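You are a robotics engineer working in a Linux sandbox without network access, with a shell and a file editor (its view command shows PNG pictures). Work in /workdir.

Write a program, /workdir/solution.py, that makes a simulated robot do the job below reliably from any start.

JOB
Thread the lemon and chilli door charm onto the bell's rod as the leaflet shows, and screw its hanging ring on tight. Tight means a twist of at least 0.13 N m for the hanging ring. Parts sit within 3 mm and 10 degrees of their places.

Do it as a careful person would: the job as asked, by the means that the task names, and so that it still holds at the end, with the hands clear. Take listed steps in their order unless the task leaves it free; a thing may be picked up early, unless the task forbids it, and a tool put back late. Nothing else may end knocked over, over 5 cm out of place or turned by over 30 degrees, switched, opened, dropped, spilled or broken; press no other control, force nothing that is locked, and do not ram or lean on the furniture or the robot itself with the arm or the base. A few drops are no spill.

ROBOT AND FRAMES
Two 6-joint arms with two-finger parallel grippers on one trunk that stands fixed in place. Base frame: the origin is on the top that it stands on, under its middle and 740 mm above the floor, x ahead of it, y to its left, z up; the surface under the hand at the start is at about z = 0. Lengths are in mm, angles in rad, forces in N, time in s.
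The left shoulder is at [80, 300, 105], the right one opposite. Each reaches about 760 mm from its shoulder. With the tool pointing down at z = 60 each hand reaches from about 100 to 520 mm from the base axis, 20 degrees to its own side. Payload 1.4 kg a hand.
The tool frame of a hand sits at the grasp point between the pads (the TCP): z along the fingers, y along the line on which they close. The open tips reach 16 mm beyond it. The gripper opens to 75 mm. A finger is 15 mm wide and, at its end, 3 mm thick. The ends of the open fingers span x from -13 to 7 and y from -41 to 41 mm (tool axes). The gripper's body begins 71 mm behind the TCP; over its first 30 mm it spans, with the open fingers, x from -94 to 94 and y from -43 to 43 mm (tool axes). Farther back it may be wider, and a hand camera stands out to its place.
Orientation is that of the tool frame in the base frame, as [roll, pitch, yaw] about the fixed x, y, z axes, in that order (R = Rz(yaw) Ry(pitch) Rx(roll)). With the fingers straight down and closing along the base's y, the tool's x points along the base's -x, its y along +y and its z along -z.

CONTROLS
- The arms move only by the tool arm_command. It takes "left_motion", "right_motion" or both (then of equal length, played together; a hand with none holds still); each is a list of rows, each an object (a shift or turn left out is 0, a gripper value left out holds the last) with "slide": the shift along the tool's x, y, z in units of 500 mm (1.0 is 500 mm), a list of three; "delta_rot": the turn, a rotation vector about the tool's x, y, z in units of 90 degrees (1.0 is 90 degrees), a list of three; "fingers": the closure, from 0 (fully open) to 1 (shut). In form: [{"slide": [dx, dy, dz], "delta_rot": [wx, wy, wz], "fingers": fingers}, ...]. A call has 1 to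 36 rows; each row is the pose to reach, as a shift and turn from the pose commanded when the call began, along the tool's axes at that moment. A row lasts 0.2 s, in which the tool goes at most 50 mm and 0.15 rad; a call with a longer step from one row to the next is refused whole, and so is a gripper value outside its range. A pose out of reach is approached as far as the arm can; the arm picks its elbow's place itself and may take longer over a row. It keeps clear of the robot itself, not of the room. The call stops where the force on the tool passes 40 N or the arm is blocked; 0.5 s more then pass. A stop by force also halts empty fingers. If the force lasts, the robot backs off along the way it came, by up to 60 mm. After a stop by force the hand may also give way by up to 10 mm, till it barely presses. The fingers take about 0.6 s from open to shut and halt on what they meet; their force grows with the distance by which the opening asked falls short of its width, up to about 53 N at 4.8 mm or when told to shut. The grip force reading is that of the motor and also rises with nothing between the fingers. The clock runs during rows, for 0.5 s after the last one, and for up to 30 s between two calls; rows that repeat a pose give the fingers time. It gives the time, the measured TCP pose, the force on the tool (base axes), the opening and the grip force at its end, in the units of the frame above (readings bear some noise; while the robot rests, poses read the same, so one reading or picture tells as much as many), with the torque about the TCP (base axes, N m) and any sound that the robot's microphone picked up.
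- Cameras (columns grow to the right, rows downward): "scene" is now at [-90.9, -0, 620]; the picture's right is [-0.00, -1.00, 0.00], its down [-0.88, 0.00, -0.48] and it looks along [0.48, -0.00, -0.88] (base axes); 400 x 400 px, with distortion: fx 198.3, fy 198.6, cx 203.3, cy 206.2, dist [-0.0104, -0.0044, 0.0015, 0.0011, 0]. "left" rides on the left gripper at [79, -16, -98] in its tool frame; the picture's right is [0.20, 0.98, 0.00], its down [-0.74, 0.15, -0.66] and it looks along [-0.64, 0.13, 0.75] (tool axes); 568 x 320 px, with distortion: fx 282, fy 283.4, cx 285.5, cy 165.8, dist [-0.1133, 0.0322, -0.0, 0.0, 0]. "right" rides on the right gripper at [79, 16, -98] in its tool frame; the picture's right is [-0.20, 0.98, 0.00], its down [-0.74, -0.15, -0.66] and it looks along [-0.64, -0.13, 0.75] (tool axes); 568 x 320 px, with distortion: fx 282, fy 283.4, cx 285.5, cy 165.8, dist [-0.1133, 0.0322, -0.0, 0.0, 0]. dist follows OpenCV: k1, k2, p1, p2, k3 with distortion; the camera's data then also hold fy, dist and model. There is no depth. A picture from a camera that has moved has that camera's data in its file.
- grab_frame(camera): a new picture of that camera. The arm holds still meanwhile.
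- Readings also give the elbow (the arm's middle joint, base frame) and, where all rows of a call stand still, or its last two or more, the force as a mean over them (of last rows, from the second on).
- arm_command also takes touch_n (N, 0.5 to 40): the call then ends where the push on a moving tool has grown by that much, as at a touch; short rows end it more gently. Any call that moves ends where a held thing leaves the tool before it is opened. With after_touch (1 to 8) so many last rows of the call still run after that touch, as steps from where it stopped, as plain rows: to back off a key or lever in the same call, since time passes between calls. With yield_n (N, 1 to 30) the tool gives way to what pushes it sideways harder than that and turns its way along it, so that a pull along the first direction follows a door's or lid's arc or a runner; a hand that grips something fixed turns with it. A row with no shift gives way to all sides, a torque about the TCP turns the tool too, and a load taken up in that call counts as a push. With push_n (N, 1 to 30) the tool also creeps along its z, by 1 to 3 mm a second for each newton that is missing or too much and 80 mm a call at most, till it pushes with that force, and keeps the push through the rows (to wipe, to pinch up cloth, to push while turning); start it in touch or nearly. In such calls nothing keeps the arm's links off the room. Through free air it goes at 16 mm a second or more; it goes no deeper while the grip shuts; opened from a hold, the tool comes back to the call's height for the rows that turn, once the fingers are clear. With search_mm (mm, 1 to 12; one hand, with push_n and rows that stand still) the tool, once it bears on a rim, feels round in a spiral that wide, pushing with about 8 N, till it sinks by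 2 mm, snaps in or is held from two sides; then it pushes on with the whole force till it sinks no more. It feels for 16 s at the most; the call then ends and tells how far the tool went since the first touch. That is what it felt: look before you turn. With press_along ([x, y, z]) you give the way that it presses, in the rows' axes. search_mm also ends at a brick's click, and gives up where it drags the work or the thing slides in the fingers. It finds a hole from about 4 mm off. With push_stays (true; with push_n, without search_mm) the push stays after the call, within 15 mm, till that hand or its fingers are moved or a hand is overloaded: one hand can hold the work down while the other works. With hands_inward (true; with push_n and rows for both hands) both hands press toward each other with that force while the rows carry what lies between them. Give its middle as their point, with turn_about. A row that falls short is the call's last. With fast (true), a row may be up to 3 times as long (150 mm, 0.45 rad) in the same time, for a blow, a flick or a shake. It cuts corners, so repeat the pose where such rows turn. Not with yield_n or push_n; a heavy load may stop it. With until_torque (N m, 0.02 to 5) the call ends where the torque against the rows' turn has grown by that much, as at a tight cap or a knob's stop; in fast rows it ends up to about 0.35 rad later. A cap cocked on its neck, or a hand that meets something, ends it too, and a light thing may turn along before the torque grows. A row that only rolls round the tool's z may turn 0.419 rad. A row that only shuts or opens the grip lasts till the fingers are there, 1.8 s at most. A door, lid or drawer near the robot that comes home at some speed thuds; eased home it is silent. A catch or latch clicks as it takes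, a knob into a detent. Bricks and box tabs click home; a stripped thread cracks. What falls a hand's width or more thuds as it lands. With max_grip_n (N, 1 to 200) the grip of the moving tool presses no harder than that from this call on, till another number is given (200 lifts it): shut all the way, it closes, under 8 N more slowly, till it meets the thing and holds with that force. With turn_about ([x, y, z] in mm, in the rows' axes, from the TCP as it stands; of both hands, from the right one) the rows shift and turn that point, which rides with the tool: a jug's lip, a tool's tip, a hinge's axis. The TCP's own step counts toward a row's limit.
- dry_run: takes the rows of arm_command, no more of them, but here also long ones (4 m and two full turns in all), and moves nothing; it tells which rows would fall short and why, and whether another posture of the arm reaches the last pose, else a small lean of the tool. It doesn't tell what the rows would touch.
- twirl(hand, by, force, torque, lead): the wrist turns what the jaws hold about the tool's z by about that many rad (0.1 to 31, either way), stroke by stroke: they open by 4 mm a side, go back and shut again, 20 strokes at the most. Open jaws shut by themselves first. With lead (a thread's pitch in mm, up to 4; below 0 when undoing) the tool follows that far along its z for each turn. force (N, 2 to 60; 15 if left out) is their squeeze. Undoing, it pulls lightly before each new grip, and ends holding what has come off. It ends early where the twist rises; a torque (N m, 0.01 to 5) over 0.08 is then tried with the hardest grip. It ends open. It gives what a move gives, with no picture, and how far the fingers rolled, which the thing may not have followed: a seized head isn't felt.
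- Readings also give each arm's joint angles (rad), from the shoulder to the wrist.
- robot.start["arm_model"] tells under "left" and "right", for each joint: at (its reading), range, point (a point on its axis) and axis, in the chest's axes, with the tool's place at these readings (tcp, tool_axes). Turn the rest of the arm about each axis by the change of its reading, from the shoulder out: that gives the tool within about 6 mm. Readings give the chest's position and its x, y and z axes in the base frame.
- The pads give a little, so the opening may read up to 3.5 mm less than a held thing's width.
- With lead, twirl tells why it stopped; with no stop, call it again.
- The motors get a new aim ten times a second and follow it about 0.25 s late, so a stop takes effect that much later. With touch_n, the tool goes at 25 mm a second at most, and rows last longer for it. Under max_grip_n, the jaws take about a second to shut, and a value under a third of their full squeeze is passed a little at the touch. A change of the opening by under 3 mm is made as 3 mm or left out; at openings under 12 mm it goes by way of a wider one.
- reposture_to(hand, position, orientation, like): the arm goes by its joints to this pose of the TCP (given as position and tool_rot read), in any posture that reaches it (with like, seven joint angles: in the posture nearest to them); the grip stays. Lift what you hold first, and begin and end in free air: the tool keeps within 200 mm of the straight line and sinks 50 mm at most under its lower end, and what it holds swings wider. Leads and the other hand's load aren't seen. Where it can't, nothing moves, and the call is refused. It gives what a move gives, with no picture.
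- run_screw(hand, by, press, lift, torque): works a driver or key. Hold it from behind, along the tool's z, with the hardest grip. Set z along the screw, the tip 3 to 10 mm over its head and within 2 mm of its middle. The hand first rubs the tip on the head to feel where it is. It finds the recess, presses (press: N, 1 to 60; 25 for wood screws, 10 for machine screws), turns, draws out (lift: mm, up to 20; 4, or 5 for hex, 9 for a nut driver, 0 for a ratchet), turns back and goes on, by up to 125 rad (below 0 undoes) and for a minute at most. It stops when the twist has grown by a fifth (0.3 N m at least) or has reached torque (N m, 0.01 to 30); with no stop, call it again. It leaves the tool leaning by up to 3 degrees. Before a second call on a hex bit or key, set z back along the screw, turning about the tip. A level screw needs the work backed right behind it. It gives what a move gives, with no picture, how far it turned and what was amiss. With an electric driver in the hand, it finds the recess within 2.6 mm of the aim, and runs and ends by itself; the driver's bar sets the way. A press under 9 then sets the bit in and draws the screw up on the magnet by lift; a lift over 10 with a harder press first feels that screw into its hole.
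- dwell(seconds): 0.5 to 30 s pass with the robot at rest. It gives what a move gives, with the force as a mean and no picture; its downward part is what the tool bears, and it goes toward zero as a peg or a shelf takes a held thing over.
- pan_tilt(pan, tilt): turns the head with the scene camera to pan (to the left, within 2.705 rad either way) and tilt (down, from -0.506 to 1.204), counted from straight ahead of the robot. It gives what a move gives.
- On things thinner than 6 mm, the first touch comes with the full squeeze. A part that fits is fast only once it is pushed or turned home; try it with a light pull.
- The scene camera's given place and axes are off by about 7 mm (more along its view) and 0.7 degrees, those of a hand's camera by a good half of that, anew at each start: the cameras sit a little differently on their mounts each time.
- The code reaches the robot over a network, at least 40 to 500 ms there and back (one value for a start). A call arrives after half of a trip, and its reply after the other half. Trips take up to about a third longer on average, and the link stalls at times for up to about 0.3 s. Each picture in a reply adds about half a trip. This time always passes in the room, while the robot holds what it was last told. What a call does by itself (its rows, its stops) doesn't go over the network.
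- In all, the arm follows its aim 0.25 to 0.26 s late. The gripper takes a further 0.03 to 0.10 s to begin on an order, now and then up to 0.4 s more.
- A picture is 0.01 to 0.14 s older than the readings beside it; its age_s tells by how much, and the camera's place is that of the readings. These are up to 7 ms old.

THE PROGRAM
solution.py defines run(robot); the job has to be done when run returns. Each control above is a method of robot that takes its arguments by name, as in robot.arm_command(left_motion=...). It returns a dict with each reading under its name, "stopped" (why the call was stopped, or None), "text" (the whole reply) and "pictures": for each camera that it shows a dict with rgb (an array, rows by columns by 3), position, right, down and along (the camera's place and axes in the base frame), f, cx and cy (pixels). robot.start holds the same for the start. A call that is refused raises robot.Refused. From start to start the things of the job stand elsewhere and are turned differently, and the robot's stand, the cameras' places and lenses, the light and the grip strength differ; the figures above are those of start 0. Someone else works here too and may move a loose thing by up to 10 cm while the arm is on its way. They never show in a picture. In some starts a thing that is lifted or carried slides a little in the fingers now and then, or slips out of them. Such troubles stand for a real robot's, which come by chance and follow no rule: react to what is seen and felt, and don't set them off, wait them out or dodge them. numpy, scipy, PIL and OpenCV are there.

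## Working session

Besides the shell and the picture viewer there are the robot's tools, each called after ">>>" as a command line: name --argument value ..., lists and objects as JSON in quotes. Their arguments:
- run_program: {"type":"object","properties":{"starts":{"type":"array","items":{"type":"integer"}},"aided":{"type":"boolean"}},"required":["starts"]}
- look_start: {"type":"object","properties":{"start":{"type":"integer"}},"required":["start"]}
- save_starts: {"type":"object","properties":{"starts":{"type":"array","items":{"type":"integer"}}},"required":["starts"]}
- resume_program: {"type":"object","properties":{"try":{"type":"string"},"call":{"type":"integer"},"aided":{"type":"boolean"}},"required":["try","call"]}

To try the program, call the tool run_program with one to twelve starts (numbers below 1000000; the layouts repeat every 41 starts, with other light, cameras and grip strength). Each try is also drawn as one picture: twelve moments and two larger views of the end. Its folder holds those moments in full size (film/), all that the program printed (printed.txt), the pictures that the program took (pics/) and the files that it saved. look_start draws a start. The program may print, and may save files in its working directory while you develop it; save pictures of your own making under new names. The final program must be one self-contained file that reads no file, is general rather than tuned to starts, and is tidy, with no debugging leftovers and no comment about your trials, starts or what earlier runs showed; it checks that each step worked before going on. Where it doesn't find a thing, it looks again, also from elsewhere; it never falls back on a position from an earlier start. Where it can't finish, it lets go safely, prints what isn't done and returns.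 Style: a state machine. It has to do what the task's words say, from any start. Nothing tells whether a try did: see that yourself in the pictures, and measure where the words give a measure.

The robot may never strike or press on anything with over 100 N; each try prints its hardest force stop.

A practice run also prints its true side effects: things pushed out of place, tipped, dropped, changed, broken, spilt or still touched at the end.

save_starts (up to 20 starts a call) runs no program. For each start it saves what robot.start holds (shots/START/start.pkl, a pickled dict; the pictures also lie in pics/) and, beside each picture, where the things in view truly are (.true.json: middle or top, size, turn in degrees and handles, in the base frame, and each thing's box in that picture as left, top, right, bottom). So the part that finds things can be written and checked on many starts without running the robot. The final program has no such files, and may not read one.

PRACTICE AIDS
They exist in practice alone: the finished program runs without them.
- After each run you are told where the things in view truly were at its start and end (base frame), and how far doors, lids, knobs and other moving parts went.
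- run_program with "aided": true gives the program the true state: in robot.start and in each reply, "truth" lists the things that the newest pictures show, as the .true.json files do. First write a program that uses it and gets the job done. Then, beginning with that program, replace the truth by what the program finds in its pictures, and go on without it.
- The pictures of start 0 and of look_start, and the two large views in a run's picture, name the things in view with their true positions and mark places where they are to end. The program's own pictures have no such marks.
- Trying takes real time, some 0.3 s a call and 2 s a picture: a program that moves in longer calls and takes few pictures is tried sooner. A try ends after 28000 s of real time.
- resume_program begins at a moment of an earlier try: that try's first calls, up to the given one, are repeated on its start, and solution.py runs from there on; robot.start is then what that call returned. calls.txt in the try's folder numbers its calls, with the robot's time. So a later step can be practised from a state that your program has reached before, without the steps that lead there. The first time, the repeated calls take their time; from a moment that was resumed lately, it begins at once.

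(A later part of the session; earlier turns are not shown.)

View /workdir/dev/m6.png

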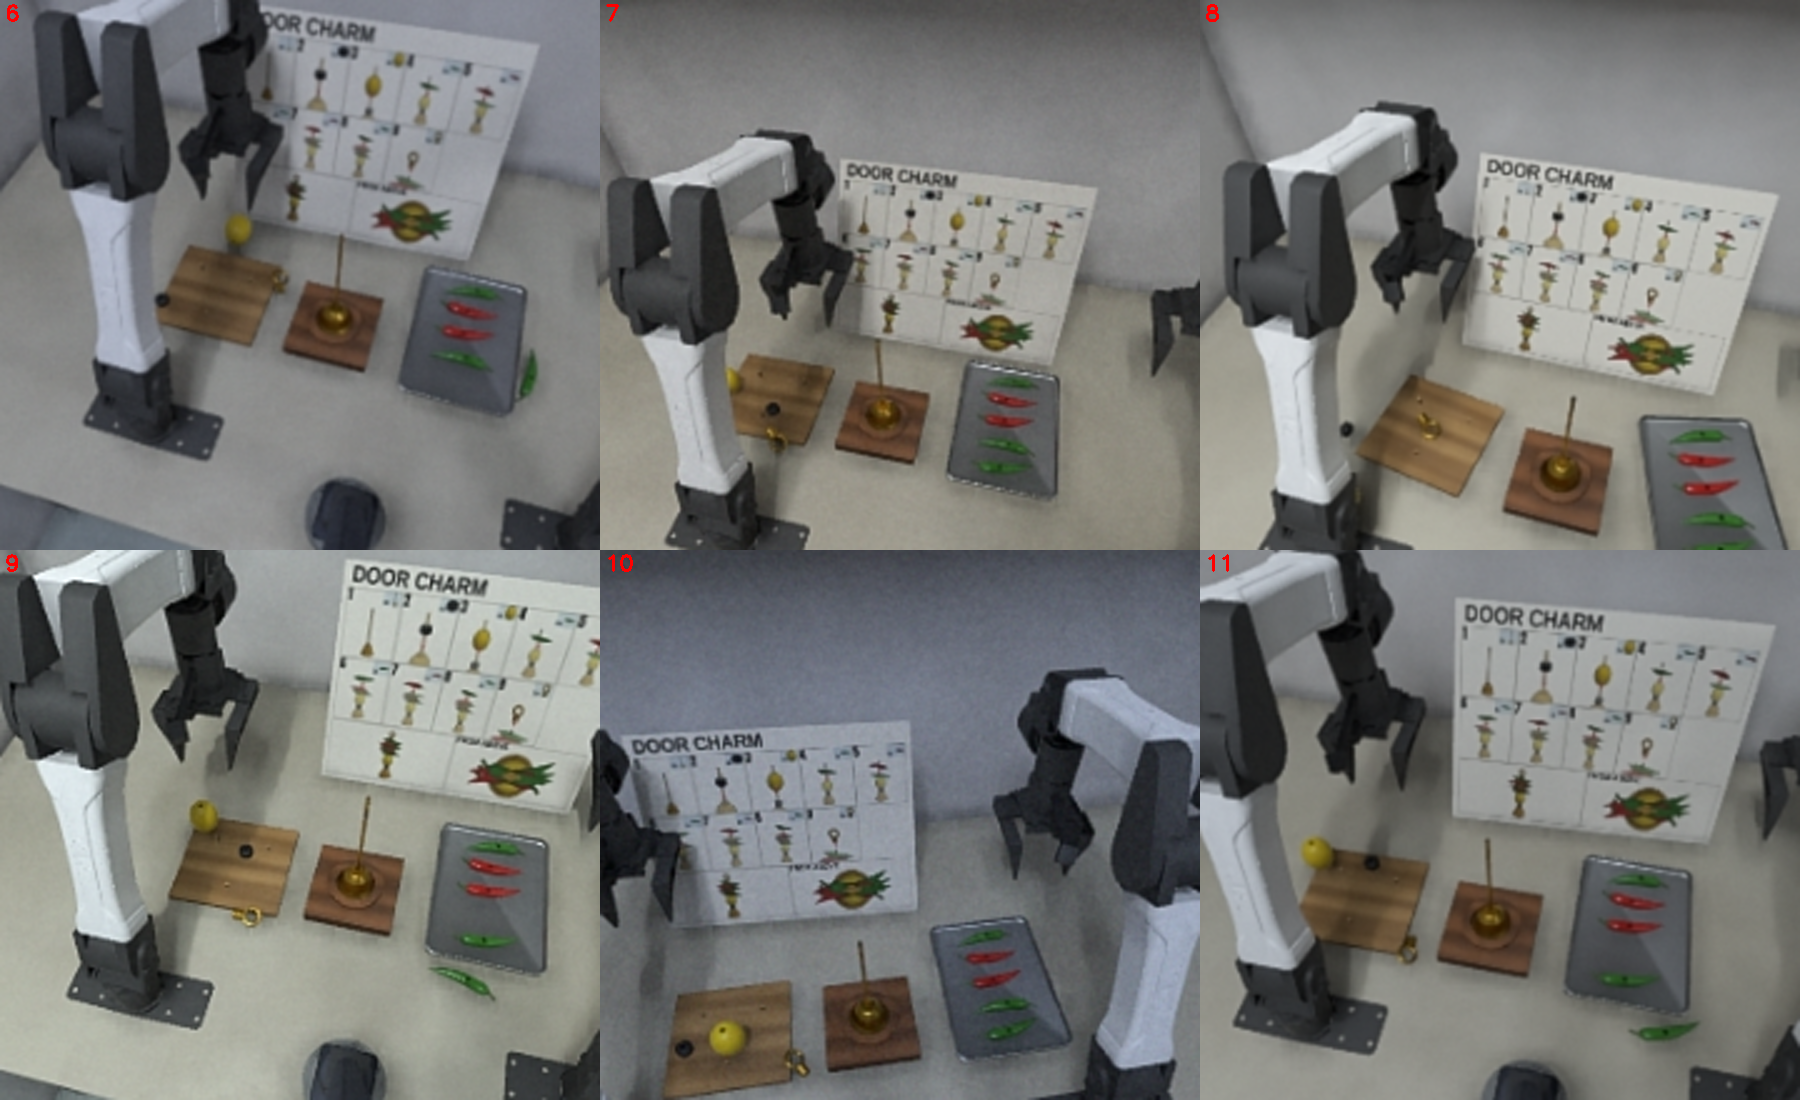

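```bash
cd /workdir; cat > dev/tab.py <<'E'
import json,glob
for s in range(44):
    th={}
    for f in glob.glob(f'shots/{s}/pics/*.true.json'):
        for t in json.load(open(f))['things']:
            th[(t['name'],tuple(t['centre']))]=t
    def g(n): return [t for t in th.values() if t['name']==n]
    def f(n,full=True):
        r=g(n)
        if not r: return '-'*10
        t=r[0]; c=t['centre']
        return f"{c[0]:.0f},{c[1]:.0f},{c[2]:.0f} y{t['yaw']:.0f} t{t['tilt']}" if full else f"{c[0]:.0f},{c[1]:.0f} y{t['yaw']:.0f}"
    off=[f"{t['centre'][0]:.0f},{t['centre'][1]:.0f},{t['centre'][2]:.0f} y{t['yaw']:.0f} t{t['tilt']}" for t in g('resin chilli') if t['centre'][2]!=11 or t['tilt']!=0]
    print(s,'|rod',f('bell rod',0),'|bead',f('coal bead'),'|lem',f('resin lemon'),'|ring',f('hanging ring'),'|brd',f('lemon board',0),'|tray',f('chilli tray',0),'|lf',f('charm leaflet',0),'|',len(g('resin chilli')),off, set(t['name'] for t in th.values())-{'bell rod','coal bead','resin lemon','hanging ring','lemon board','chilli tray','charm leaflet','resin chilli','threading block'} or '')
E
python3 dev/tab.py
```

```text
0 |rod 236,-10 y-90 |bead 378,241,10 y75 t139 |lem 250,259,35 y50 t0 |ring 338,200,8 y179 t90 |brd 246,190 y-90 |tray 276,-210 y-90 |lf 529,34 y-86 | 5 ['133,-206,7 y-76 t0'] 
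1 |rod 286,90 y-90 |bead 340,339,18 y-5 t0 |lem 277,304,35 y74 t0 |ring 252,211,16 y88 t100 |brd 273,294 y-92 |tray 326,-110 y-90 |lf 604,154 y-88 | 5 ['173,-214,7 y-61 t0'] 
2 |rod 236,90 y-90 |bead 312,365,18 y-23 t0 |lem 179,467,24 y15 t55 |ring 189,207,15 y62 t104 |brd 246,290 y-90 |tray 276,-110 y-90 |lf 527,126 y-92 | 5 ['121,-115,7 y-128 t0'] 
3 |rod 245,-52 y-45 |bead 32,125,18 y58 t0 |lem 158,153,35 y145 t0 |ring 122,43,16 y-15 t100 |brd 110,96 y-45 |tray 414,-165 y-45 |lf 508,118 y-40 | 5 ['306,-270,7 y-52 t0'] 
4 |rod 286,40 y-90 |bead 374,258,18 y-134 t0 |lem 244,307,35 y73 t0 |ring 241,229,9 y-169 t86 |brd 322,263 y-73 |tray 326,-160 y-90 |lf 564,99 y-90 | 5 [] 
5 |rod 236,90 y-90 |bead 246,227,18 y173 t0 |lem 230,484,22 y169 t101 |ring 177,245,13 y62 t90 |brd 257,289 y-95 |tray 276,-110 y-90 |lf 548,39 y-89 | 5 ['123,-204,7 y-104 t0'] 
6 |rod 286,90 y-90 |bead 250,366,18 y94 t0 |lem 420,298,22 y-55 t79 |ring 346,198,10 y110 t83 |brd 296,290 y-90 |tray 326,-110 y-90 |lf 567,119 y-88 | 5 ['284,-213,7 y-10 t0'] 
7 |rod 286,140 y-90 |bead 264,326,18 y103 t0 |lem 292,421,35 y61 t0 |ring 213,300,13 y-50 t119 |brd 296,340 y-90 |tray 326,-60 y-90 |lf 566,79 y-90 | 5 [] 
8 |rod 236,40 y-90 |bead 231,367,10 y-93 t139 |lem ---------- |ring 265,246,16 y-35 t100 |brd 265,242 y-98 |tray 276,-163 y-77 |lf 542,46 y-90 | 5 [] 
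9 |rod 286,40 y-90 |bead 309,218,18 y63 t0 |lem 349,298,35 y-137 t0 |ring 205,186,8 y6 t87 |brd 292,231 y-88 |tray 326,-160 y-90 |lf 605,-66 y-89 | 5 ['177,-135,7 y72 t0'] 
10 |rod 236,-10 y-90 |bead 229,249,18 y174 t0 |lem 228,185,35 y-57 t0 |ring 190,96,11 y129 t80 |brd 246,190 y-90 |tray 276,-210 y-90 |lf 547,90 y-93 | 5 [] 
11 |rod 236,90 y-90 |bead 306,294,18 y-174 t0 |lem 296,373,35 y40 t0 |ring 177,198,8 y-90 t88 |brd 249,294 y-89 |tray 276,-110 y-90 |lf 542,-4 y-86 | 5 ['131,-166,7 y-74 t0'] 
12 |rod 236,-10 y-90 |bead 251,171,18 y-126 t0 |lem 440,227,22 y-94 t79 |ring 313,103,9 y144 t86 |brd 241,192 y-91 |tray 276,-195 y-87 |lf 547,-64 y-90 | 5 ['127,-188,7 y133 t0'] 
13 |rod 286,-10 y-90 |bead 385,175,10 y-152 t25 |lem 287,266,35 y99 t0 |ring 235,142,16 y-103 t100 |brd 292,203 y-86 |tray 326,-210 y-90 |lf 575,-28 y-93 | 5 ['262,-248,12 y-111 t5', '175,-247,7 y108 t0'] 
14 |rod 286,40 y-90 |bead 222,335,11 y-179 t90 |lem 488,296,22 y-65 t79 |ring 333,325,12 y-11 t76 |brd 299,237 y-89 |tray 326,-160 y-90 |lf 594,68 y-85 | 5 [] 
15 |rod 236,90 y-90 |bead 239,316,18 y88 t0 |lem 413,352,22 y-97 t101 |ring 149,306,14 y-124 t114 |brd 236,284 y-78 |tray 276,-110 y-90 |lf 536,-29 y-94 | 5 [] 
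16 |rod 286,140 y-90 |bead ---------- |lem 365,337,35 y86 t0 |ring 211,272,12 y-13 t122 |brd 300,342 y-100 |tray 325,-45 y-86 |lf 575,137 y-90 | 5 ['185,-68,7 y-74 t0'] 
17 |rod 286,40 y-90 |bead 308,283,18 y-96 t0 |lem 251,170,35 y51 t0 |ring 326,329,12 y174 t122 |brd 292,245 y-95 |tray 326,-160 y-90 |lf 566,169 y-88 | 5 [] 
18 |rod 286,-60 y-90 |bead 314,126,18 y-166 t0 |lem 362,210,35 y73 t0 |ring 333,41,6 y-72 t100 |brd 296,140 y-90 |tray 326,-260 y-90 |lf 604,-118 y-89 | 5 ['170,-245,9 y-54 t10'] 
19 |rod 236,40 y-90 |bead 265,179,18 y81 t0 |lem 310,270,35 y-99 t0 |ring 230,296,16 y89 t100 |brd 241,250 y-95 |tray 276,-160 y-90 |lf 550,106 y-93 | 5 [] 
20 |rod 286,140 y-90 |bead ---------- |lem 348,326,35 y-137 t0 |ring 285,426,9 y124 t110 |brd 281,328 y-87 |tray 326,-60 y-90 |lf 572,162 y-88 | 5 ['170,-95,7 y-112 t0'] 
21 |rod 236,40 y-90 |bead 214,297,18 y132 t0 |lem 309,271,35 y-67 t0 |ring 157,260,12 y-51 t107 |brd 250,244 y-85 |tray 276,-160 y-90 |lf 546,102 y-92 | 5 ['118,-148,7 y88 t0'] 
22 |rod 286,40 y-90 |bead 285,190,18 y5 t0 |lem 373,270,35 y25 t0 |ring 383,187,16 y-166 t100 |brd 306,237 y-86 |tray 326,-160 y-90 |lf 586,-88 y-83 | 5 ['171,-148,7 y78 t0'] 
23 |rod 286,140 y-90 |bead ---------- |lem 281,325,35 y134 t0 |ring 210,268,9 y22 t85 |brd 296,340 y-90 |tray 326,-60 y-90 |lf 576,204 y-94 | 5 ['173,-44,7 y104 t0'] 
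24 |rod 286,140 y-90 |bead ---------- |lem 313,410,35 y-103 t0 |ring 221,271,16 y-170 t100 |brd 288,342 y-93 |tray 326,-60 y-90 |lf 590,171 y-88 | 5 ['175,-164,7 y-68 t0'] 
25 |rod 286,40 y-90 |bead 251,313,18 y-84 t0 |lem 311,314,35 y-120 t0 |ring 315,180,16 y56 t100 |brd 298,235 y-84 |tray 326,-160 y-90 |lf 578,14 y-89 | 5 ['177,-186,7 y-81 t0'] 
26 |rod 286,40 y-90 |bead 272,322,18 y-150 t0 |lem 360,298,35 y-95 t0 |ring 371,208,14 y75 t110 |brd 295,259 y-91 |tray 326,-160 y-90 |lf 572,41 y-92 | 5 ['167,-175,7 y100 t0'] 
27 |rod 286,40 y-90 |bead 266,264,18 y-29 t0 |lem ---------- |ring 363,237,12 y108 t122 |brd 277,240 y-85 |tray 326,-160 y-90 |lf 574,-65 y-89 | 5 ['173,-185,7 y89 t0'] 
28 |rod 286,40 y-90 |bead 178,182,10 y0 t139 |lem 375,107,22 y173 t79 |ring 271,191,16 y-126 t100 |brd 296,240 y-90 |tray 326,-160 y-90 |lf 583,174 y-93 | 5 [] 
29 |rod 286,40 y-90 |bead 202,332,11 y56 t53 |lem 259,154,35 y-29 t0 |ring 337,277,16 y134 t100 |brd 285,237 y-92 |tray 326,-160 y-90 |lf 598,-5 y-89 | 5 ['170,-188,7 y96 t0'] 
30 |rod 286,-10 y-90 |bead 377,173,18 y165 t0 |lem 306,187,35 y10 t0 |ring 261,113,11 y138 t79 |brd 287,213 y-76 |tray 326,-210 y-90 |lf 586,-72 y-95 | 5 ['166,-184,7 y120 t0'] 
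31 |rod 286,40 y-90 |bead 372,374,8 y74 t180 |lem 294,257,35 y45 t0 |ring 290,146,8 y97 t87 |brd 296,240 y-90 |tray 326,-160 y-90 |lf 566,85 y-88 | 5 ['172,-181,7 y-82 t0'] 
32 |rod 236,90 y-90 |bead ---------- |lem 347,472,22 y4 t101 |ring 224,203,15 y-60 t104 |brd 269,283 y-92 |tray 276,-110 y-90 |lf 546,107 y-92 | 5 ['117,-141,7 y107 t0', '214,-238,7 y179 t0'] 
33 |rod 286,40 y-90 |bead 231,184,18 y-44 t0 |lem 288,288,35 y100 t0 |ring 308,183,16 y-143 t100 |brd 295,252 y-83 |tray 326,-160 y-90 |lf 564,85 y-89 | 5 [] 
34 |rod 286,40 y-90 |bead 286,182,18 y107 t0 |lem 295,259,35 y126 t0 |ring 242,187,16 y-19 t100 |brd 296,240 y-90 |tray 326,-160 y-90 |lf 591,134 y-86 | 5 ['194,-242,7 y107 t0'] 
35 |rod 236,-10 y-90 |bead 323,131,18 y-1 t0 |lem 285,215,35 y-86 t0 |ring 212,245,16 y-44 t100 |brd 253,172 y-86 |tray 276,-210 y-90 |lf 543,70 y-92 | 5 ['120,-203,7 y-72 t0'] 
36 |rod 236,40 y-90 |bead 203,218,18 y117 t0 |lem 308,222,35 y49 t0 |ring 325,333,9 y11 t87 |brd 240,250 y-92 |tray 276,-160 y-90 |lf 529,-25 y-91 | 5 ['122,-172,7 y-78 t0'] 
37 |rod 286,-10 y-90 |bead 387,91,10 y177 t139 |lem 299,128,35 y-94 t0 |ring 309,267,16 y-4 t100 |brd 305,193 y-74 |tray 326,-210 y-90 |lf 591,-49 y-94 | 5 ['165,-212,7 y103 t0'] 
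38 |rod 286,40 y-90 |bead 377,185,11 y-45 t52 |lem 281,197,35 y111 t0 |ring 221,175,16 y138 t100 |brd 276,252 y-80 |tray 326,-160 y-90 |lf 610,-46 y-89 | 5 [] 
39 |rod 286,-10 y-90 |bead 216,120,10 y-32 t43 |lem 348,190,35 y48 t0 |ring 212,186,9 y170 t85 |brd 297,218 y-86 |tray 326,-210 y-90 |lf 580,-46 y-92 | 5 [] 
40 |rod 236,40 y-90 |bead 223,331,11 y165 t60 |lem 168,247,35 y-121 t0 |ring 332,149,6 y115 t100 |brd 236,238 y-87 |tray 276,-160 y-90 |lf 516,-35 y-89 | 5 [] 
41 |rod 236,-10 y-90 |bead 378,241,10 y75 t139 |lem 250,259,35 y50 t0 |ring 338,200,8 y179 t90 |brd 246,190 y-90 |tray 276,-210 y-90 |lf 529,34 y-86 | 5 ['133,-206,7 y-76 t0'] 
42 |rod 286,90 y-90 |bead 340,339,18 y-5 t0 |lem 277,304,35 y74 t0 |ring 252,211,16 y88 t100 |brd 273,294 y-92 |tray 326,-110 y-90 |lf 604,154 y-88 | 5 ['173,-214,7 y-61 t0'] 
43 |rod 236,90 y-90 |bead 312,365,18 y-23 t0 |lem 179,467,24 y15 t55 |ring 189,207,15 y62 t104 |brd 246,290 y-90 |tray 276,-110 y-90 |lf 527,126 y-92 | 5 ['121,-115,7 y-128 t0'] 
```

```bash
cd /workdir; cat > dev/kin.py <<'E'
import numpy as np
from scipy.spatial.transform import Rotation as Rot
def rv(v): return Rot.from_rotvec(v).as_matrix()
def logR(R): return Rot.from_matrix(R).as_rotvec()
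def rpy(a): return Rot.from_euler('xyz',a).as_matrix()
def Rz(a): return rv([0,0,a])
def Ry(a): return rv([0,a,0])
def Rx(a): return rv([a,0,0])
DOWN=np.diag([-1.,1,-1])
class Kin:
    def __init__(s,m,chest):
        idx=[0,1,3,4,5,6]
        s.at=np.array(m['at'])[idx]; s.rng=np.array(m['range'])[idx]
        s.pt=np.array(m['point'])[idx]+chest; s.ax=np.array(m['axis'])[idx]
        s.ax/=np.linalg.norm(s.ax,axis=1)[:,None]
        s.tcp=np.array(m['tcp'])+chest
        U,_,V=np.linalg.svd(np.array(m['tool_axes']).T); s.R0=U@V
    def fk(s,q,full=False):
        R=np.eye(3);t=np.zeros(3);P=[];A=[]
        for i in range(6):
            P.append(R@s.pt[i]+t);A.append(R@s.ax[i])
            Ri=rv(s.ax[i]*(q[i]-s.at[i]))
            t=R@(s.pt[i]-Ri@s.pt[i])+t;R=R@Ri
        p=R@s.tcp+t
        if full: return p,R@s.R0,np.array(P),np.array(A)
        return p,R@s.R0
    def ik(s,p,R,q0=None,n=60):
        q=(s.at if q0 is None else q0).copy()
        for _ in range(n):
            pp,RR,P,A=s.fk(q,True)
            e=np.r_[p-pp,200*logR(R@RR.T)]
            if np.linalg.norm(e)<0.02: break
            J=np.vstack([np.cross(A,pp-P).T,200*A.T])
            d=np.linalg.solve(J.T@J+25*np.eye(6),J.T@e)
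            d*=min(1,0.4/np.abs(d).max())
            q=np.clip(q+d,s.rng[:,0],s.rng[:,1])
        return q,np.linalg.norm(e)
E
cat > dev/t1.py <<'E'
import pickle,sys;sys.path.insert(0,'dev')
from kin import *
np.set_printoptions(precision=2,suppress=True,linewidth=150)
d=pickle.load(open('shots/0/start.pkl','rb'))
K={h:Kin(d['arm_model'][h],np.array(d['chest position'])) for h in('left','right')}
for rod in [(236,-10),(286,40),(286,140),(286,-60)]:
  for h in K:
    k=K[h]; base=k.pt[0]
    az0=np.arctan2(rod[1]-base[1],rod[0]-base[0])
    print(rod,h,'az0',np.degrees(az0).round())
    for z in (228,):
      for tilt in (0,10,15,20,30,45,60,75,90):
        s=''
        for da in range(-120,121,10):
            R=Rz(az0+np.radians(da))@Ry(-np.radians(tilt))@DOWN
            q,e=k.ik(np.array([*rod,z],float),R)
            s+='#' if e<0.5 else '.'
        print('   z',z,'tilt',tilt,s)
E
python3 dev/t1.py
```

```text
(236, -10) left az0 -60.0
   z 228 tilt 0 .........................
   z 228 tilt 10 .........................
   z 228 tilt 15 .........................
   z 228 tilt 20 ........#########........
   z 228 tilt 30 .......###########.......
   z 228 tilt 45 ......#############......
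   z 228 tilt 60 ......#############......
   z 228 tilt 75 ......#############......
   z 228 tilt 90 ......#############......
(236, -10) right az0 59.0
   z 228 tilt 0 .........................
   z 228 tilt 10 .........................
   z 228 tilt 15 ............#............
   z 228 tilt 20 ........#########........
   z 228 tilt 30 ......#############......
   z 228 tilt 45 ......#############......
   z 228 tilt 60 ......#############......
   z 228 tilt 75 ......#############......
   z 228 tilt 90 .......###########.......
(286, 40) left az0 -49.0
   z 228 tilt 0 .........................
   z 228 tilt 10 .........................
   z 228 tilt 15 .........................
   z 228 tilt 20 ........#########........
   z 228 tilt 30 ......#############......
   z 228 tilt 45 ......#############......
   z 228 tilt 60 ......#############......
   z 228 tilt 75 ......#############......
   z 228 tilt 90 .......###########.......
(286, 40) right az0 56.0
   z 228 tilt 0 .........................
   z 228 tilt 10 .........................
   z 228 tilt 15 .........................
   z 228 tilt 20 .........................
   z 228 tilt 30 .......###########.......
   z 228 tilt 45 ......#############......
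   z 228 tilt 60 ......#############......
   z 228 tilt 75 ......#############......
   z 228 tilt 90 ......#############......
(286, 140) left az0 -35.0
   z 228 tilt 0 .........................
   z 228 tilt 10 .........................
   z 228 tilt 15 .........#######.........
   z 228 tilt 20 .......###########.......
   z 228 tilt 30 ......#############......
   z 228 tilt 45 ......#############......
   z 228 tilt 60 ......#############......
   z 228 tilt 75 .......###########.......
   z 228 tilt 90 .......###########.......
(286, 140) right az0 63.0
   z 228 tilt 0 .........................
   z 228 tilt 10 .........................
   z 228 tilt 15 .........................
   z 228 tilt 20 .........................
   z 228 tilt 30 .........................
   z 228 tilt 45 .......###########.......
   z 228 tilt 60 ......#############......
   z 228 tilt 75 ......#############......
   z 228 tilt 90 ......#############......
(286, -60) left az0 -58.0
   z 228 tilt 0 .........................
   z 228 tilt 10 .........................
   z 228 tilt 15 .........................
   z 228 tilt 20 .........................
   z 228 tilt 30 ........#########........
   z 228 tilt 45 ......#############......
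   z 228 tilt 60 ......#############......
   z 228 tilt 75 ......#############......
   z 228 tilt 90 ......#############......
(286, -60) right az0 47.0
   z 228 tilt 0 .........................
   z 228 tilt 10 .........................
   z 228 tilt 15 ...........###...........
   z 228 tilt 20 ........#########........
   z 228 tilt 30 ......#############......
   z 228 tilt 45 ......#############......
   z 228 tilt 60 ......#############......
   z 228 tilt 75 ......#############......
   z 228 tilt 90 .......###########.......
```

```bash
cd /workdir; cat > solution.py <<'E'
import numpy as np, os, sys, pickle
from scipy.spatial.transform import Rotation as Rot
def rv(v): return Rot.from_rotvec(v).as_matrix()
def logR(R): return Rot.from_matrix(R).as_rotvec()
def rpy(a): return Rot.from_euler('xyz',a).as_matrix()
def Rz(a): return rv([0,0,a])
def Ry(a): return rv([0,a,0])
DOWN=np.diag([-1.,1,-1])
def run(robot):
    print(os.getcwd(), os.path.exists('/workdir/dev/kin.py'), sys.version, [m for m in dir(robot) if m[0]!='_'])
    st={'r':robot.start}
    def move(h,p,R,f=None):
        r=st['r']; p0=np.array(r[h+'_position']); R0=rpy(r[h+'_tool_rot'])
        d=R0.T@(np.array(p)-p0); w=logR(R0.T@R)
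        n=int(max(np.linalg.norm(d)/30,np.linalg.norm(w)/0.12))+1
        rows=[dict(slide=list(d*i/n/500),delta_rot=list(w*i/n/(np.pi/2))) for i in range(1,n+1)]
        r=robot.arm_command(**{h+'_motion':rows}); st['r']=r
        print(h,p,'->',r[h+'_position'],np.degrees(logR(rpy(r[h+'_tool_rot'])@R.T)).round(1),r['stopped'],r['t'],list(r['pictures']))
        return r
    r=move('right',[330,-250,260],Rz(0.0)@Ry(-0.6)@DOWN)
    print(r['text'])
    for y in (-90,0):
        for x,z in ((400,330),(400,240)):
            r=move('right',[x,y,z],Rz(0.25)@Ry(-0.45)@DOWN)
            g=robot.grab_frame(camera='right')
    print(g['text'], g.keys())
    r=move('right',[330,-250,260],Rz(0.0)@Ry(-0.6)@DOWN)
E
```

```text
(no output)
```

>>> run_program --starts '[0]'

```text
start 0: the program ran to its end; ended at 9 s after 10 calls; force stops 0; side effects: none; picture: runs/005_start0/film.png
truly, at the start (base frame, mm): coal bead middle [378.0, 241.0, 10.0], turned 75.0 degrees; resin lemon middle [250.0, 259.0, 35.0], turned 50.0 degrees; resin chilli middle [192.0, -208.0, 11.0], turned -84.0 degrees; resin chilli middle [321.0, -209.0, 11.0], turned -95.0 degrees; resin chilli middle [133.0, -206.0, 7.0], turned -76.0 degrees; resin chilli middle [278.0, -209.0, 11.0], turned -86.0 degrees; resin chilli middle [360.0, -211.0, 11.0], turned 94.0 degrees; hanging ring middle [338.0, 200.0, 8.0], turned 179.0 degrees; chilli tray middle [276.0, -210.0, 6.0], turned -90.0 degrees; lemon board middle [246.0, 190.0, 12.0], turned -90.0 degrees; charm leaflet middle [529.0, 34.0, 133.0], turned -86.0 degrees; bell rod middle [236.0, -10.0, 114.0], turned -90.0 degrees; threading block middle [236.0, -10.0, 14.0], turned -90.0 degrees
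truly, at the end (base frame, mm): coal bead middle [378.0, 241.0, 10.0], turned 75.0 degrees; resin lemon middle [250.0, 259.0, 35.0], turned 50.0 degrees; resin chilli middle [192.0, -208.0, 11.0], turned -84.0 degrees; resin chilli middle [321.0, -209.0, 11.0], turned -95.0 degrees; resin chilli middle [133.0, -206.0, 7.0], turned -76.0 degrees; resin chilli middle [278.0, -209.0, 11.0], turned -86.0 degrees; resin chilli middle [360.0, -211.0, 11.0], turned 94.0 degrees; hanging ring middle [338.0, 200.0, 8.0], turned 179.0 degrees; lemon board middle [246.0, 190.0, 12.0], turned -90.0 degrees; chilli tray middle [276.0, -210.0, 6.0], turned -90.0 degrees; charm leaflet middle [529.0, 34.0, 133.0], turned -86.0 degrees; bell rod middle [236.0, -10.0, 114.0], turned -90.0 degrees; threading block middle [236.0, -10.0, 14.0], turned -90.0 degrees
/workdir/runs/005_start0 True 3.13.15 (main, Aug  5 2026, 12:25:43) [GCC 15.3.0] ['Refused', 'start']
right [330, -250, 260] -> [327.5, -250.7, 259.9] [ 0.1  0.3 -0.2] None 1.8 []
t: 1.8
left_position: [398.7, 296.4, 117.3]
left_tool_rot: [-3.136, -0.016, 3.14]
left_wrist_force: [1.7, 0.0, 0.5]
left_wrist_torque: [-0.02, -0.01, -0.03]
left_width: 75.0
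left_gripper_force: 0.1
left_joint angles: [0.007, 0.45, 0.0, 1.306, 1.403, 1.566, 0.005]
left_elbow: [195.0, 299.0, 343.0]
right_position: [327.5, -250.7, 259.9]
right_tool_rot: [3.14, 0.595, 3.138]
right_wrist_force: [-1.9, -0.6, -3.0]
right_wrist_torque: [0.03, -0.02, 0.0]
right_width: 75.0
right_gripper_force: 0.2
right_joint angles: [0.23, -0.248, 0.0, 1.55, 1.257, 1.698, 0.194]
right_elbow: [15.9, -309.9, 361.1]
right joints allow a turn about the tool's z of: [1.92, -2.443]
chest position: [-0.0, 0.1, 104.7]
chest axes: [[1.0, 0.0, 0.0], [0.0, 1.0, 0.0], [0.0, 0.0, 1.0]]
head pan, tilt: [0.0, 1.068]
right [400, -90, 330] -> [367.8, -163.3, 298.2] [ 0.7 -4.5 -6.4] None 3.1 []
right [400, -90, 240] -> [399.6, -93.1, 238.6] [-0.2  0.1 -0.1] None 4.6 []
right [400, 0, 330] -> [405.1, -72.0, 254.0] [ 1.  -1.4  0.2] None 5.6 []
right [400, 0, 240] -> [402.7, -61.6, 248.8] [ 0.9 -1.   0.3] None 6.5 []
taken dict_keys(['stopped', 'text', 'taken', 'pictures'])
right [330, -250, 260] -> [326.3, -252.3, 262.3] [-1.2  1.3 -0.2] None 8.5 []
```

```bash
cd /workdir/runs/005_start0; ls . pics film; cat calls.txt | cut -c1-300
```

```text
.:
calls.txt
film
film.png
pics
printed.txt
solution.py

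film:
00_0s.png
01_0s.png
02_0s.png
03_6s.png
04_6s.png
05_6s.png
06_6s.png
07_6s.png
08_6s.png
09_9s.png
10_9s.png
11_9s.png

pics:
000_left.json
000_left.png
000_right.json
000_right.png
000_scene.json
000_scene.png
003_right.json
003_right.png
005_right.json
005_right.png
008_right.json
008_right.png
010_right.json
010_right.png
1 1.8 s arm_command
2 3.1 s arm_command
3 3.2 s grab_frame
4 4.6 s arm_command
5 4.7 s grab_frame
6 5.6 s arm_command
7 5.6 s grab_frame
8 6.5 s arm_command
9 6.5 s grab_frame
10 8.5 s arm_command
```

View /workdir/runs/005_start0/film.png

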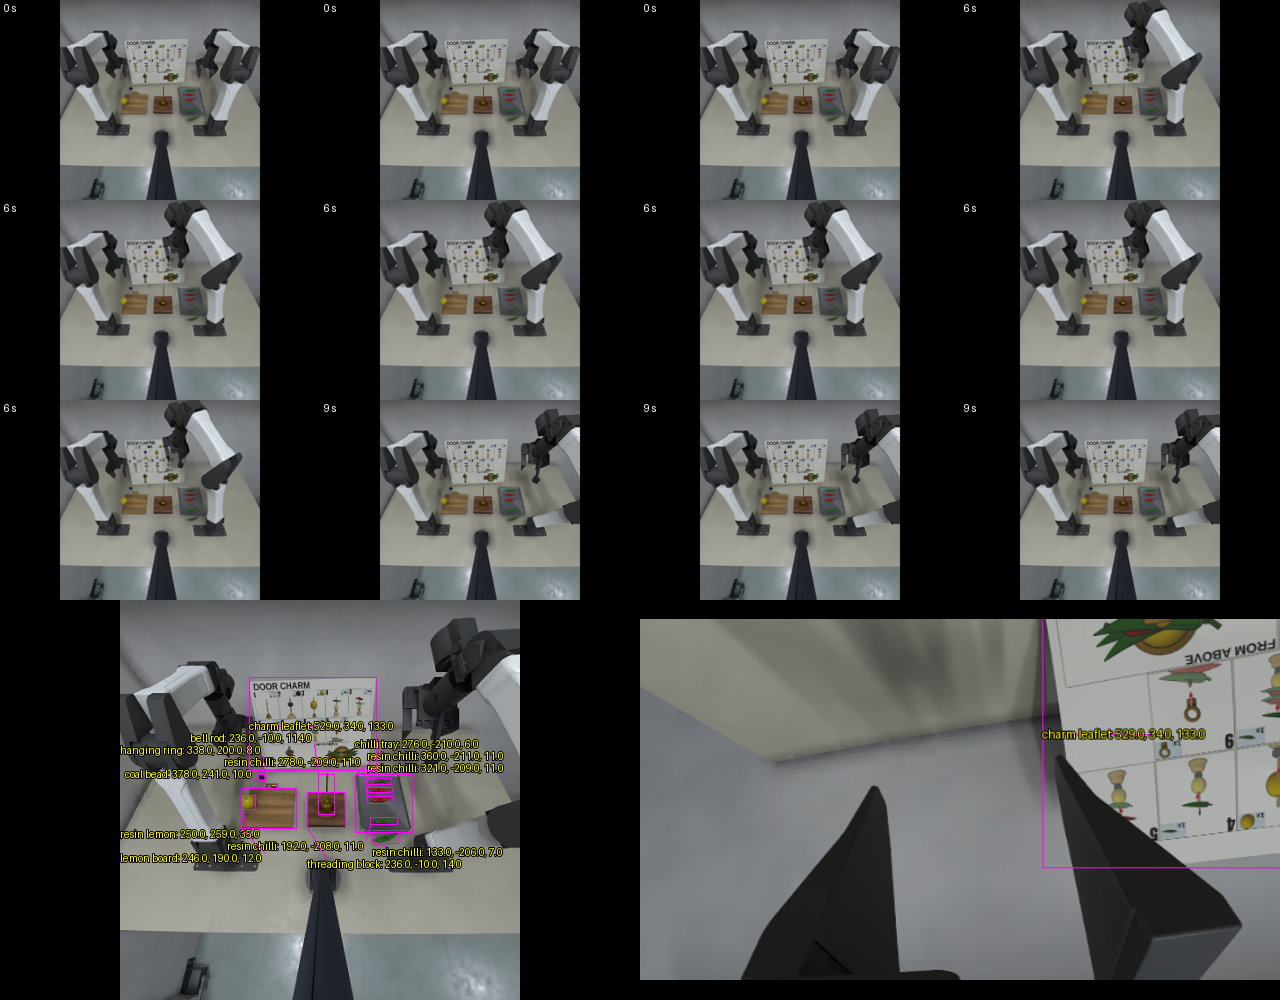

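```bash
cd /workdir; python3 -c "
import cv2,numpy as np
ims=[cv2.resize(cv2.imread(f'runs/005_start0/pics/{k}_right.png')[::-1,::-1],None,fx=2,fy=2,interpolation=cv2.INTER_CUBIC) for k in ('005','008')]
cv2.imwrite('dev/v.png',np.vstack(ims))"
```

```text
(no output)
```

View /workdir/dev/v.png

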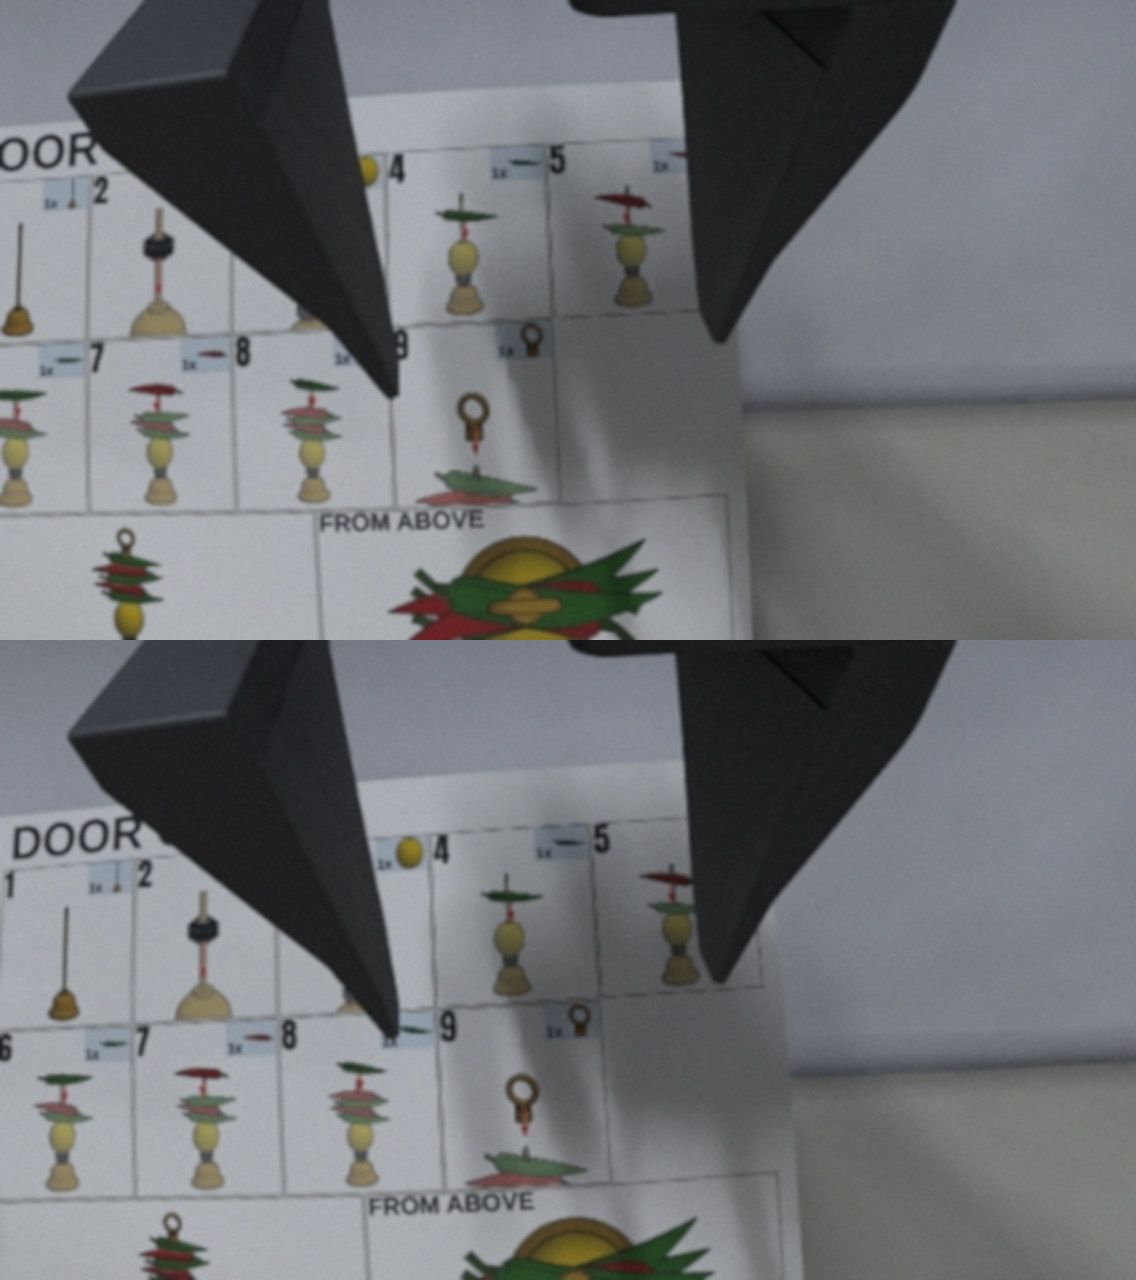

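```bash
cd /workdir; cat > dev/lib.py <<'E'
import numpy as np, pickle, cv2, json, os
from kin import *
np.set_printoptions(precision=2,suppress=True,linewidth=170)
rad=np.radians; deg=np.degrees
def unit(v): v=np.asarray(v,float); return v/np.linalg.norm(v)
def ortho(M):
    U,_,V=np.linalg.svd(M); return U@V
def tool(az,tilt,roll=0): return Rz(rad(az))@Ry(-rad(tilt))@DOWN@Rz(rad(roll))
class Cam:
    def __init__(s,p):
        s.p=np.array(p['position'],float); s.R=ortho(np.array([p['right'],p['down'],p['along']],float).T)
        s.K=np.array([[p['f'],0,p['cx']],[0,p['fy'],p['cy']],[0,0,1.]]); s.D=np.array(p['dist'],float); s.rgb=p.get('rgb')
    def projc(s,X):
        X=np.asarray(X,float); x=X[...,0]/X[...,2]; y=X[...,1]/X[...,2]; r=x*x+y*y; k1,k2,p1,p2,k3=s.D
        g=1+r*(k1+r*(k2+r*k3))
        return np.stack([s.K[0,0]*(x*g+2*p1*x*y+p2*(r+2*x*x))+s.K[0,2], s.K[1,1]*(y*g+p1*(r+2*y*y)+2*p2*x*y)+s.K[1,2]],-1)
    def proj(s,X): return s.projc((np.asarray(X,float)-s.p)@s.R)
    def rayc(s,uv):
        uv=np.asarray(uv,float); n=cv2.undistortPointsIter(uv.reshape(-1,1,2),s.K,s.D,None,None,(3,30,1e-9)).reshape(uv.shape) if hasattr(cv2,'undistortPointsIter') else cv2.undistortPoints(uv.reshape(-1,1,2),s.K,s.D).reshape(uv.shape)
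        return np.concatenate([n,np.ones(uv.shape[:-1]+(1,))],-1)
    def ray(s,uv): return s.rayc(uv)@s.R.T
    def onz(s,uv,z):
        d=s.ray(uv); return s.p+d*((z-s.p[2])/d[...,2:3])
class Bot:
    def __init__(s,robot):
        s.robot=robot; s.r=robot.start; s.log=[]; s.shots=[]
        st=robot.start
        if 'arm_model' not in st: st=pickle.load(open('/workdir/shots/0/start.pkl','rb'))
        s.K={h:Kin(st['arm_model'][h],np.array(st['chest position'])) for h in('left','right')}
    def pose(s,h): return np.array(s.r[h+'_position']),rpy(s.r[h+'_tool_rot'])
    def q(s,h): return np.array(s.r[h+'_joint angles'])[[0,1,3,4,5,6]]
    def cmd(s,**k):
        r=s.robot.arm_command(**k); s.r=r; s.log.append((k,{a:b for a,b in r.items() if a!='pictures'})); return r
    def move(s,h,p,R,f=None,step=30,say=True,hold=0,**k):
        p=np.array(p,float)
        q,e=s.K[h].ik(p,R,s.q(h))
        if e>1: print('UNREACHABLE',h,p,e); return None
        p0,R0=s.pose(h)
        d=R0.T@(p-p0); w=logR(R0.T@R)
        n=min(36-hold,int(max(np.linalg.norm(d)/step,np.linalg.norm(w)/0.12))+1)
        rows=[dict(slide=list(d*i/n/500),delta_rot=list(w*i/n/(np.pi/2))) for i in list(range(1,n+1))+[n]*hold]
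        if f is not None:
            for r in rows: r['fingers']=f
        r=s.cmd(**{h+'_motion':rows},**k)
        if say: s.say(h,p,R)
        return r
    def say(s,h,p=None,R=None):
        r=s.r; pp,RR=s.pose(h)
        print(len(s.log),h,pp,'' if p is None else f'err {pp-p} {deg(logR(RR@R.T))}','F',r[h+'_wrist_force'],'T',r[h+'_wrist_torque'],'w',r[h+'_width'],r[h+'_gripper_force'],r['stopped'] or '',r['t'])
    def rel(s,h,d=(0,0,0),w=(0,0,0),n=1,f=None,hold=0,**k):
        p0,R0=s.pose(h); d=R0.T@np.array(d,float); w=R0.T@np.array(w,float)
        rows=[dict(slide=list(d*i/n/500),delta_rot=list(w*i/n/(np.pi/2))) for i in list(range(1,n+1))+[n]*hold]
        if f is not None:
            for r in rows: r['fingers']=f
        return s.cmd(**{h+'_motion':rows},**k)
    def grip(s,h,f,**k): return s.cmd(**{h+'_motion':[dict(fingers=f)]},**k)
    def shot(s,c,tag=''):
        g=s.robot.grab_frame(camera=c); p=g['pictures'][c]
        s.shots.append(dict(cam=c,tag=tag,pic=p,r={a:b for a,b in s.r.items() if a not in('pictures','arm_model')},truth=g.get('truth')))
        return Cam(p)
    def save(s): pickle.dump(dict(log=s.log,shots=s.shots),open('log.pkl','wb'))
def load(run): return pickle.load(open(f'/workdir/runs/{run}/log.pkl','rb'))
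def show(ims,cols=2,fx=1,fn='/workdir/dev/v.png',flip=True,labels=None):
    o=[]
    for i,im in enumerate(ims):
        im=im[::-1,::-1] if flip else im
        im=cv2.resize(np.ascontiguousarray(im[:,:,::-1]),None,fx=fx,fy=fx,interpolation=cv2.INTER_CUBIC)
        cv2.putText(im,str(labels[i] if labels else i),(4,14),0,0.5,(0,0,255),1); o.append(im)
    H=max(i.shape[0] for i in o);W=max(i.shape[1] for i in o)
    o=[np.pad(i,((0,H-i.shape[0]),(0,W-i.shape[1]),(0,0))) for i in o]
    while len(o)%cols: o.append(o[0]*0)
    cv2.imwrite(fn,np.vstack([np.hstack(o[i:i+cols]) for i in range(0,len(o),cols)]))
E
cat > solution.py <<'E'
import sys; sys.path.insert(0,'/workdir/dev')
from lib import *
def run(robot):
    b=Bot(robot)
    h='right'
    b.move(h,[340,-220,150],tool(10,10))
    b.move(h,[420,-100,150],tool(10,20)); b.shot(h)
    b.move(h,[440,-80,120],tool(10,20)); b.shot(h)
    b.move(h,[440,-60,110],tool(10,15)); b.shot(h)
    b.move(h,[460,-70,150],tool(10,30)); b.shot(h)
    b.move(h,[490,-70,230],tool(10,45)); b.shot(h)
    b.move(h,[510,-70,300],tool(10,55)); b.shot(h)
    b.move(h,[400,-200,200],tool(10,25))
    b.move(h,[340,-210,70],tool(0,0)); b.shot(h)
    b.move(h,[280,-210,60],tool(0,-20)); b.shot(h)
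    b.move(h,[200,-210,50],tool(0,-20)); b.shot(h)
    b.move(h,[250,-200,120],tool(40,0))
    b.move(h,[240,-60,100],tool(60,20)); b.shot(h)
    b.move(h,[230,-70,210],tool(60,40)); b.shot(h)
    b.move(h,[236,-10,250],tool(60,40)); b.shot(h)
    b.move(h,[250,-200,220],tool(40,30))
    h='left'
    b.move(h,[380,230,60],tool(-10,0)); b.shot(h)
    b.move(h,[350,210,45],tool(-20,0)); b.shot(h)
    b.move(h,[340,200,40],tool(-20,-20)); b.shot(h)
    b.move(h,[380,241,40],tool(-20,-20)); b.shot(h)
    b.move(h,[340,250,110],tool(0,0))
    b.move(h,[260,259,90],tool(0,0)); b.shot(h)
    b.move(h,[260,259,90],tool(0,-20)); b.shot(h)
    b.save()
E
```

```text
(no output)
```

>>> run_program --starts '[0]' --aided true

```text
start 0: the program ran to its end; ended at 33 s after 41 calls; force stops 0; side effects: none; picture: runs/006_start0/film.png
truly, at the start (base frame, mm): coal bead middle [378.0, 241.0, 10.0], turned 75.0 degrees; resin lemon middle [250.0, 259.0, 35.0], turned 50.0 degrees; resin chilli middle [192.0, -208.0, 11.0], turned -84.0 degrees; resin chilli middle [321.0, -209.0, 11.0], turned -95.0 degrees; resin chilli middle [133.0, -206.0, 7.0], turned -76.0 degrees; resin chilli middle [278.0, -209.0, 11.0], turned -86.0 degrees; resin chilli middle [360.0, -211.0, 11.0], turned 94.0 degrees; hanging ring middle [338.0, 200.0, 8.0], turned 179.0 degrees; chilli tray middle [276.0, -210.0, 6.0], turned -90.0 degrees; lemon board middle [246.0, 190.0, 12.0], turned -90.0 degrees; charm leaflet middle [529.0, 34.0, 133.0], turned -86.0 degrees; bell rod middle [236.0, -10.0, 114.0], turned -90.0 degrees; threading block middle [236.0, -10.0, 14.0], turned -90.0 degrees
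truly, at the end (base frame, mm): coal bead middle [378.0, 241.0, 10.0], turned 75.0 degrees; resin lemon middle [250.0, 259.0, 35.0], turned 50.0 degrees; resin chilli middle [192.0, -208.0, 11.0], turned -84.0 degrees; resin chilli middle [321.0, -209.0, 11.0], turned -95.0 degrees; resin chilli middle [133.0, -206.0, 7.0], turned -76.0 degrees; resin chilli middle [278.0, -209.0, 11.0], turned -86.0 degrees; resin chilli middle [360.0, -211.0, 11.0], turned 94.0 degrees; hanging ring middle [338.0, 200.0, 8.0], turned 179.0 degrees; lemon board middle [246.0, 190.0, 12.0], turned -90.0 degrees; chilli tray middle [276.0, -210.0, 6.0], turned -90.0 degrees; bell rod middle [236.0, -10.0, 114.0], turned -90.0 degrees; threading block middle [236.0, -10.0, 14.0], turned -90.0 degrees; charm leaflet middle [555.0, 48.0, 133.0], turned -92.0 degrees
] F [-7.6, -6.5, -4.3] T [0.03, -0.05, 0.05] w 75.0 0.0  5.0
5 right [460.6 -68.4 147.4] err [ 0.6  1.6 -2.6] [ 0.21  0.71 -0.04] F [2.5, 3.4, 1.2] T [0.01, 0.12, -0.01] w 75.0 0.0  6.3
6 right [487.5 -70.6 227.1] err [-2.5 -0.6 -2.9] [-0.4   0.24  0.06] F [-5.8, -5.5, -6.3] T [0.11, -0.07, 0.08] w 75.0 0.1  7.6
7 right [509.9 -70.4 305.2] err [-0.1 -0.4  5.2] [ 0.62 -0.6  -0.06] F [5.3, 3.5, 5.6] T [-0.02, 0.06, -0.08] w 75.0 0.1  8.9
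8 right [ 403.8 -202.9  200.9] err [ 3.8 -2.9  0.9] [-0.47  0.11 -0.32] F [-2.8, -1.2, -3.3] T [0.03, -0.09, -0.03] w 75.0 0.0  10.9
9 right [ 342.6 -211.2   71.3] err [ 2.6 -1.2  1.3] [ 0.21 -0.4   0.61] F [1.3, -0.8, 2.6] T [-0.07, 0.09, 0.04] w 75.0 0.0  12.5
10 right [ 278.4 -208.1   60.8] err [-1.6  1.9  0.8] [-0.19 -0.06 -0.02] F [4.7, 0.1, 0.9] T [-0.01, 0.0, 0.05] w 75.0 0.1  13.8
11 right [ 199.9 -209.5   47.9] err [-0.1  0.5 -2.1] [-0.09  0.57 -0.06] F [4.4, -0.3, 1.2] T [-0.04, 0.07, 0.09] w 75.0 0.0  15.1
12 right [ 246.2 -198.5  117.8] err [-3.8  1.5 -2.2] [ 0.17  0.29 -0.32] F [1.1, 0.0, -2.3] T [0.03, -0.03, -0.02] w 75.0 0.0  17.1
13 right [242.1 -61.2 103.4] err [ 2.1 -1.2  3.4] [ 0.06 -0.69 -0.42] F [-0.6, -1.6, 1.2] T [-0.03, 0.05, 0.01] w 75.0 0.0  18.7
14 right [232.2 -68.7 207. ] err [ 2.2  1.3 -3. ] [-0.29  0.09  0.42] F [-2.0, 0.9, -3.1] T [-0.05, -0.05, -0.12] w 75.0 0.0  20.2
15 right [234.5 -11.9 251.1] err [-1.5 -1.9  1.1] [0.39 0.11 0.21] F [-3.5, -3.4, -4.3] T [-0.02, 0.01, -0.03] w 75.0 0.0  21.4
16 right [ 247.6 -199.7  225.9] err [-2.4  0.3  5.9] [-0.16 -0.24 -0.19] F [2.2, 0.5, 4.7] T [-0.02, 0.06, 0.07] w 75.0 0.0  23.5
17 left [380.7 230.4  62.2] err [0.7 0.4 2.2] [-0.13  0.43 -0.12] F [2.8, 0.2, 2.0] T [0.02, -0.01, 0.02] w 75.0 0.0  24.7
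18 left [349.6 211.1  42.6] err [-0.4  1.1 -2.4] [ 0.01 -0.25  0.31] F [0.7, 0.2, 2.2] T [0.06, 0.01, 0.06] w 75.0 0.0  25.9
19 left [339.6 200.4  40.7] err [-0.4  0.4  0.7] [ 0.29 -0.41 -0.18] F [-7.4, 4.4, -0.5] T [-0.11, -0.06, -0.04] w 75.0 0.0  27.2
20 left [379.1 238.   41.3] err [-0.9 -3.   1.3] [-0.12 -0.08  0.23] F [-9.7, 2.0, -0.3] T [0.1, -0.11, 0.02] w 75.0 0.1  28.3
21 left [342.6 253.  106.8] err [ 2.6  3.  -3.2] [-0.09  0.29 -0.32] F [5.3, -1.4, 2.3] T [0.03, 0.01, -0.06] w 75.0 0.1  29.9
22 left [260.6 260.   89.8] err [ 0.6  1.  -0.2] [-0.09  0.06 -0.09] F [4.0, 0.2, 1.9] T [0.02, -0.02, 0.01] w 75.0 0.0  31.1
23 left [257.1 256.9  90.9] err [-2.9 -2.1  0.9] [ 0.57 -0.   -0.  ] F [-2.6, 1.1, -0.3] T [0.02, -0.08, -0.04] w 75.0 0.1  32.4
```

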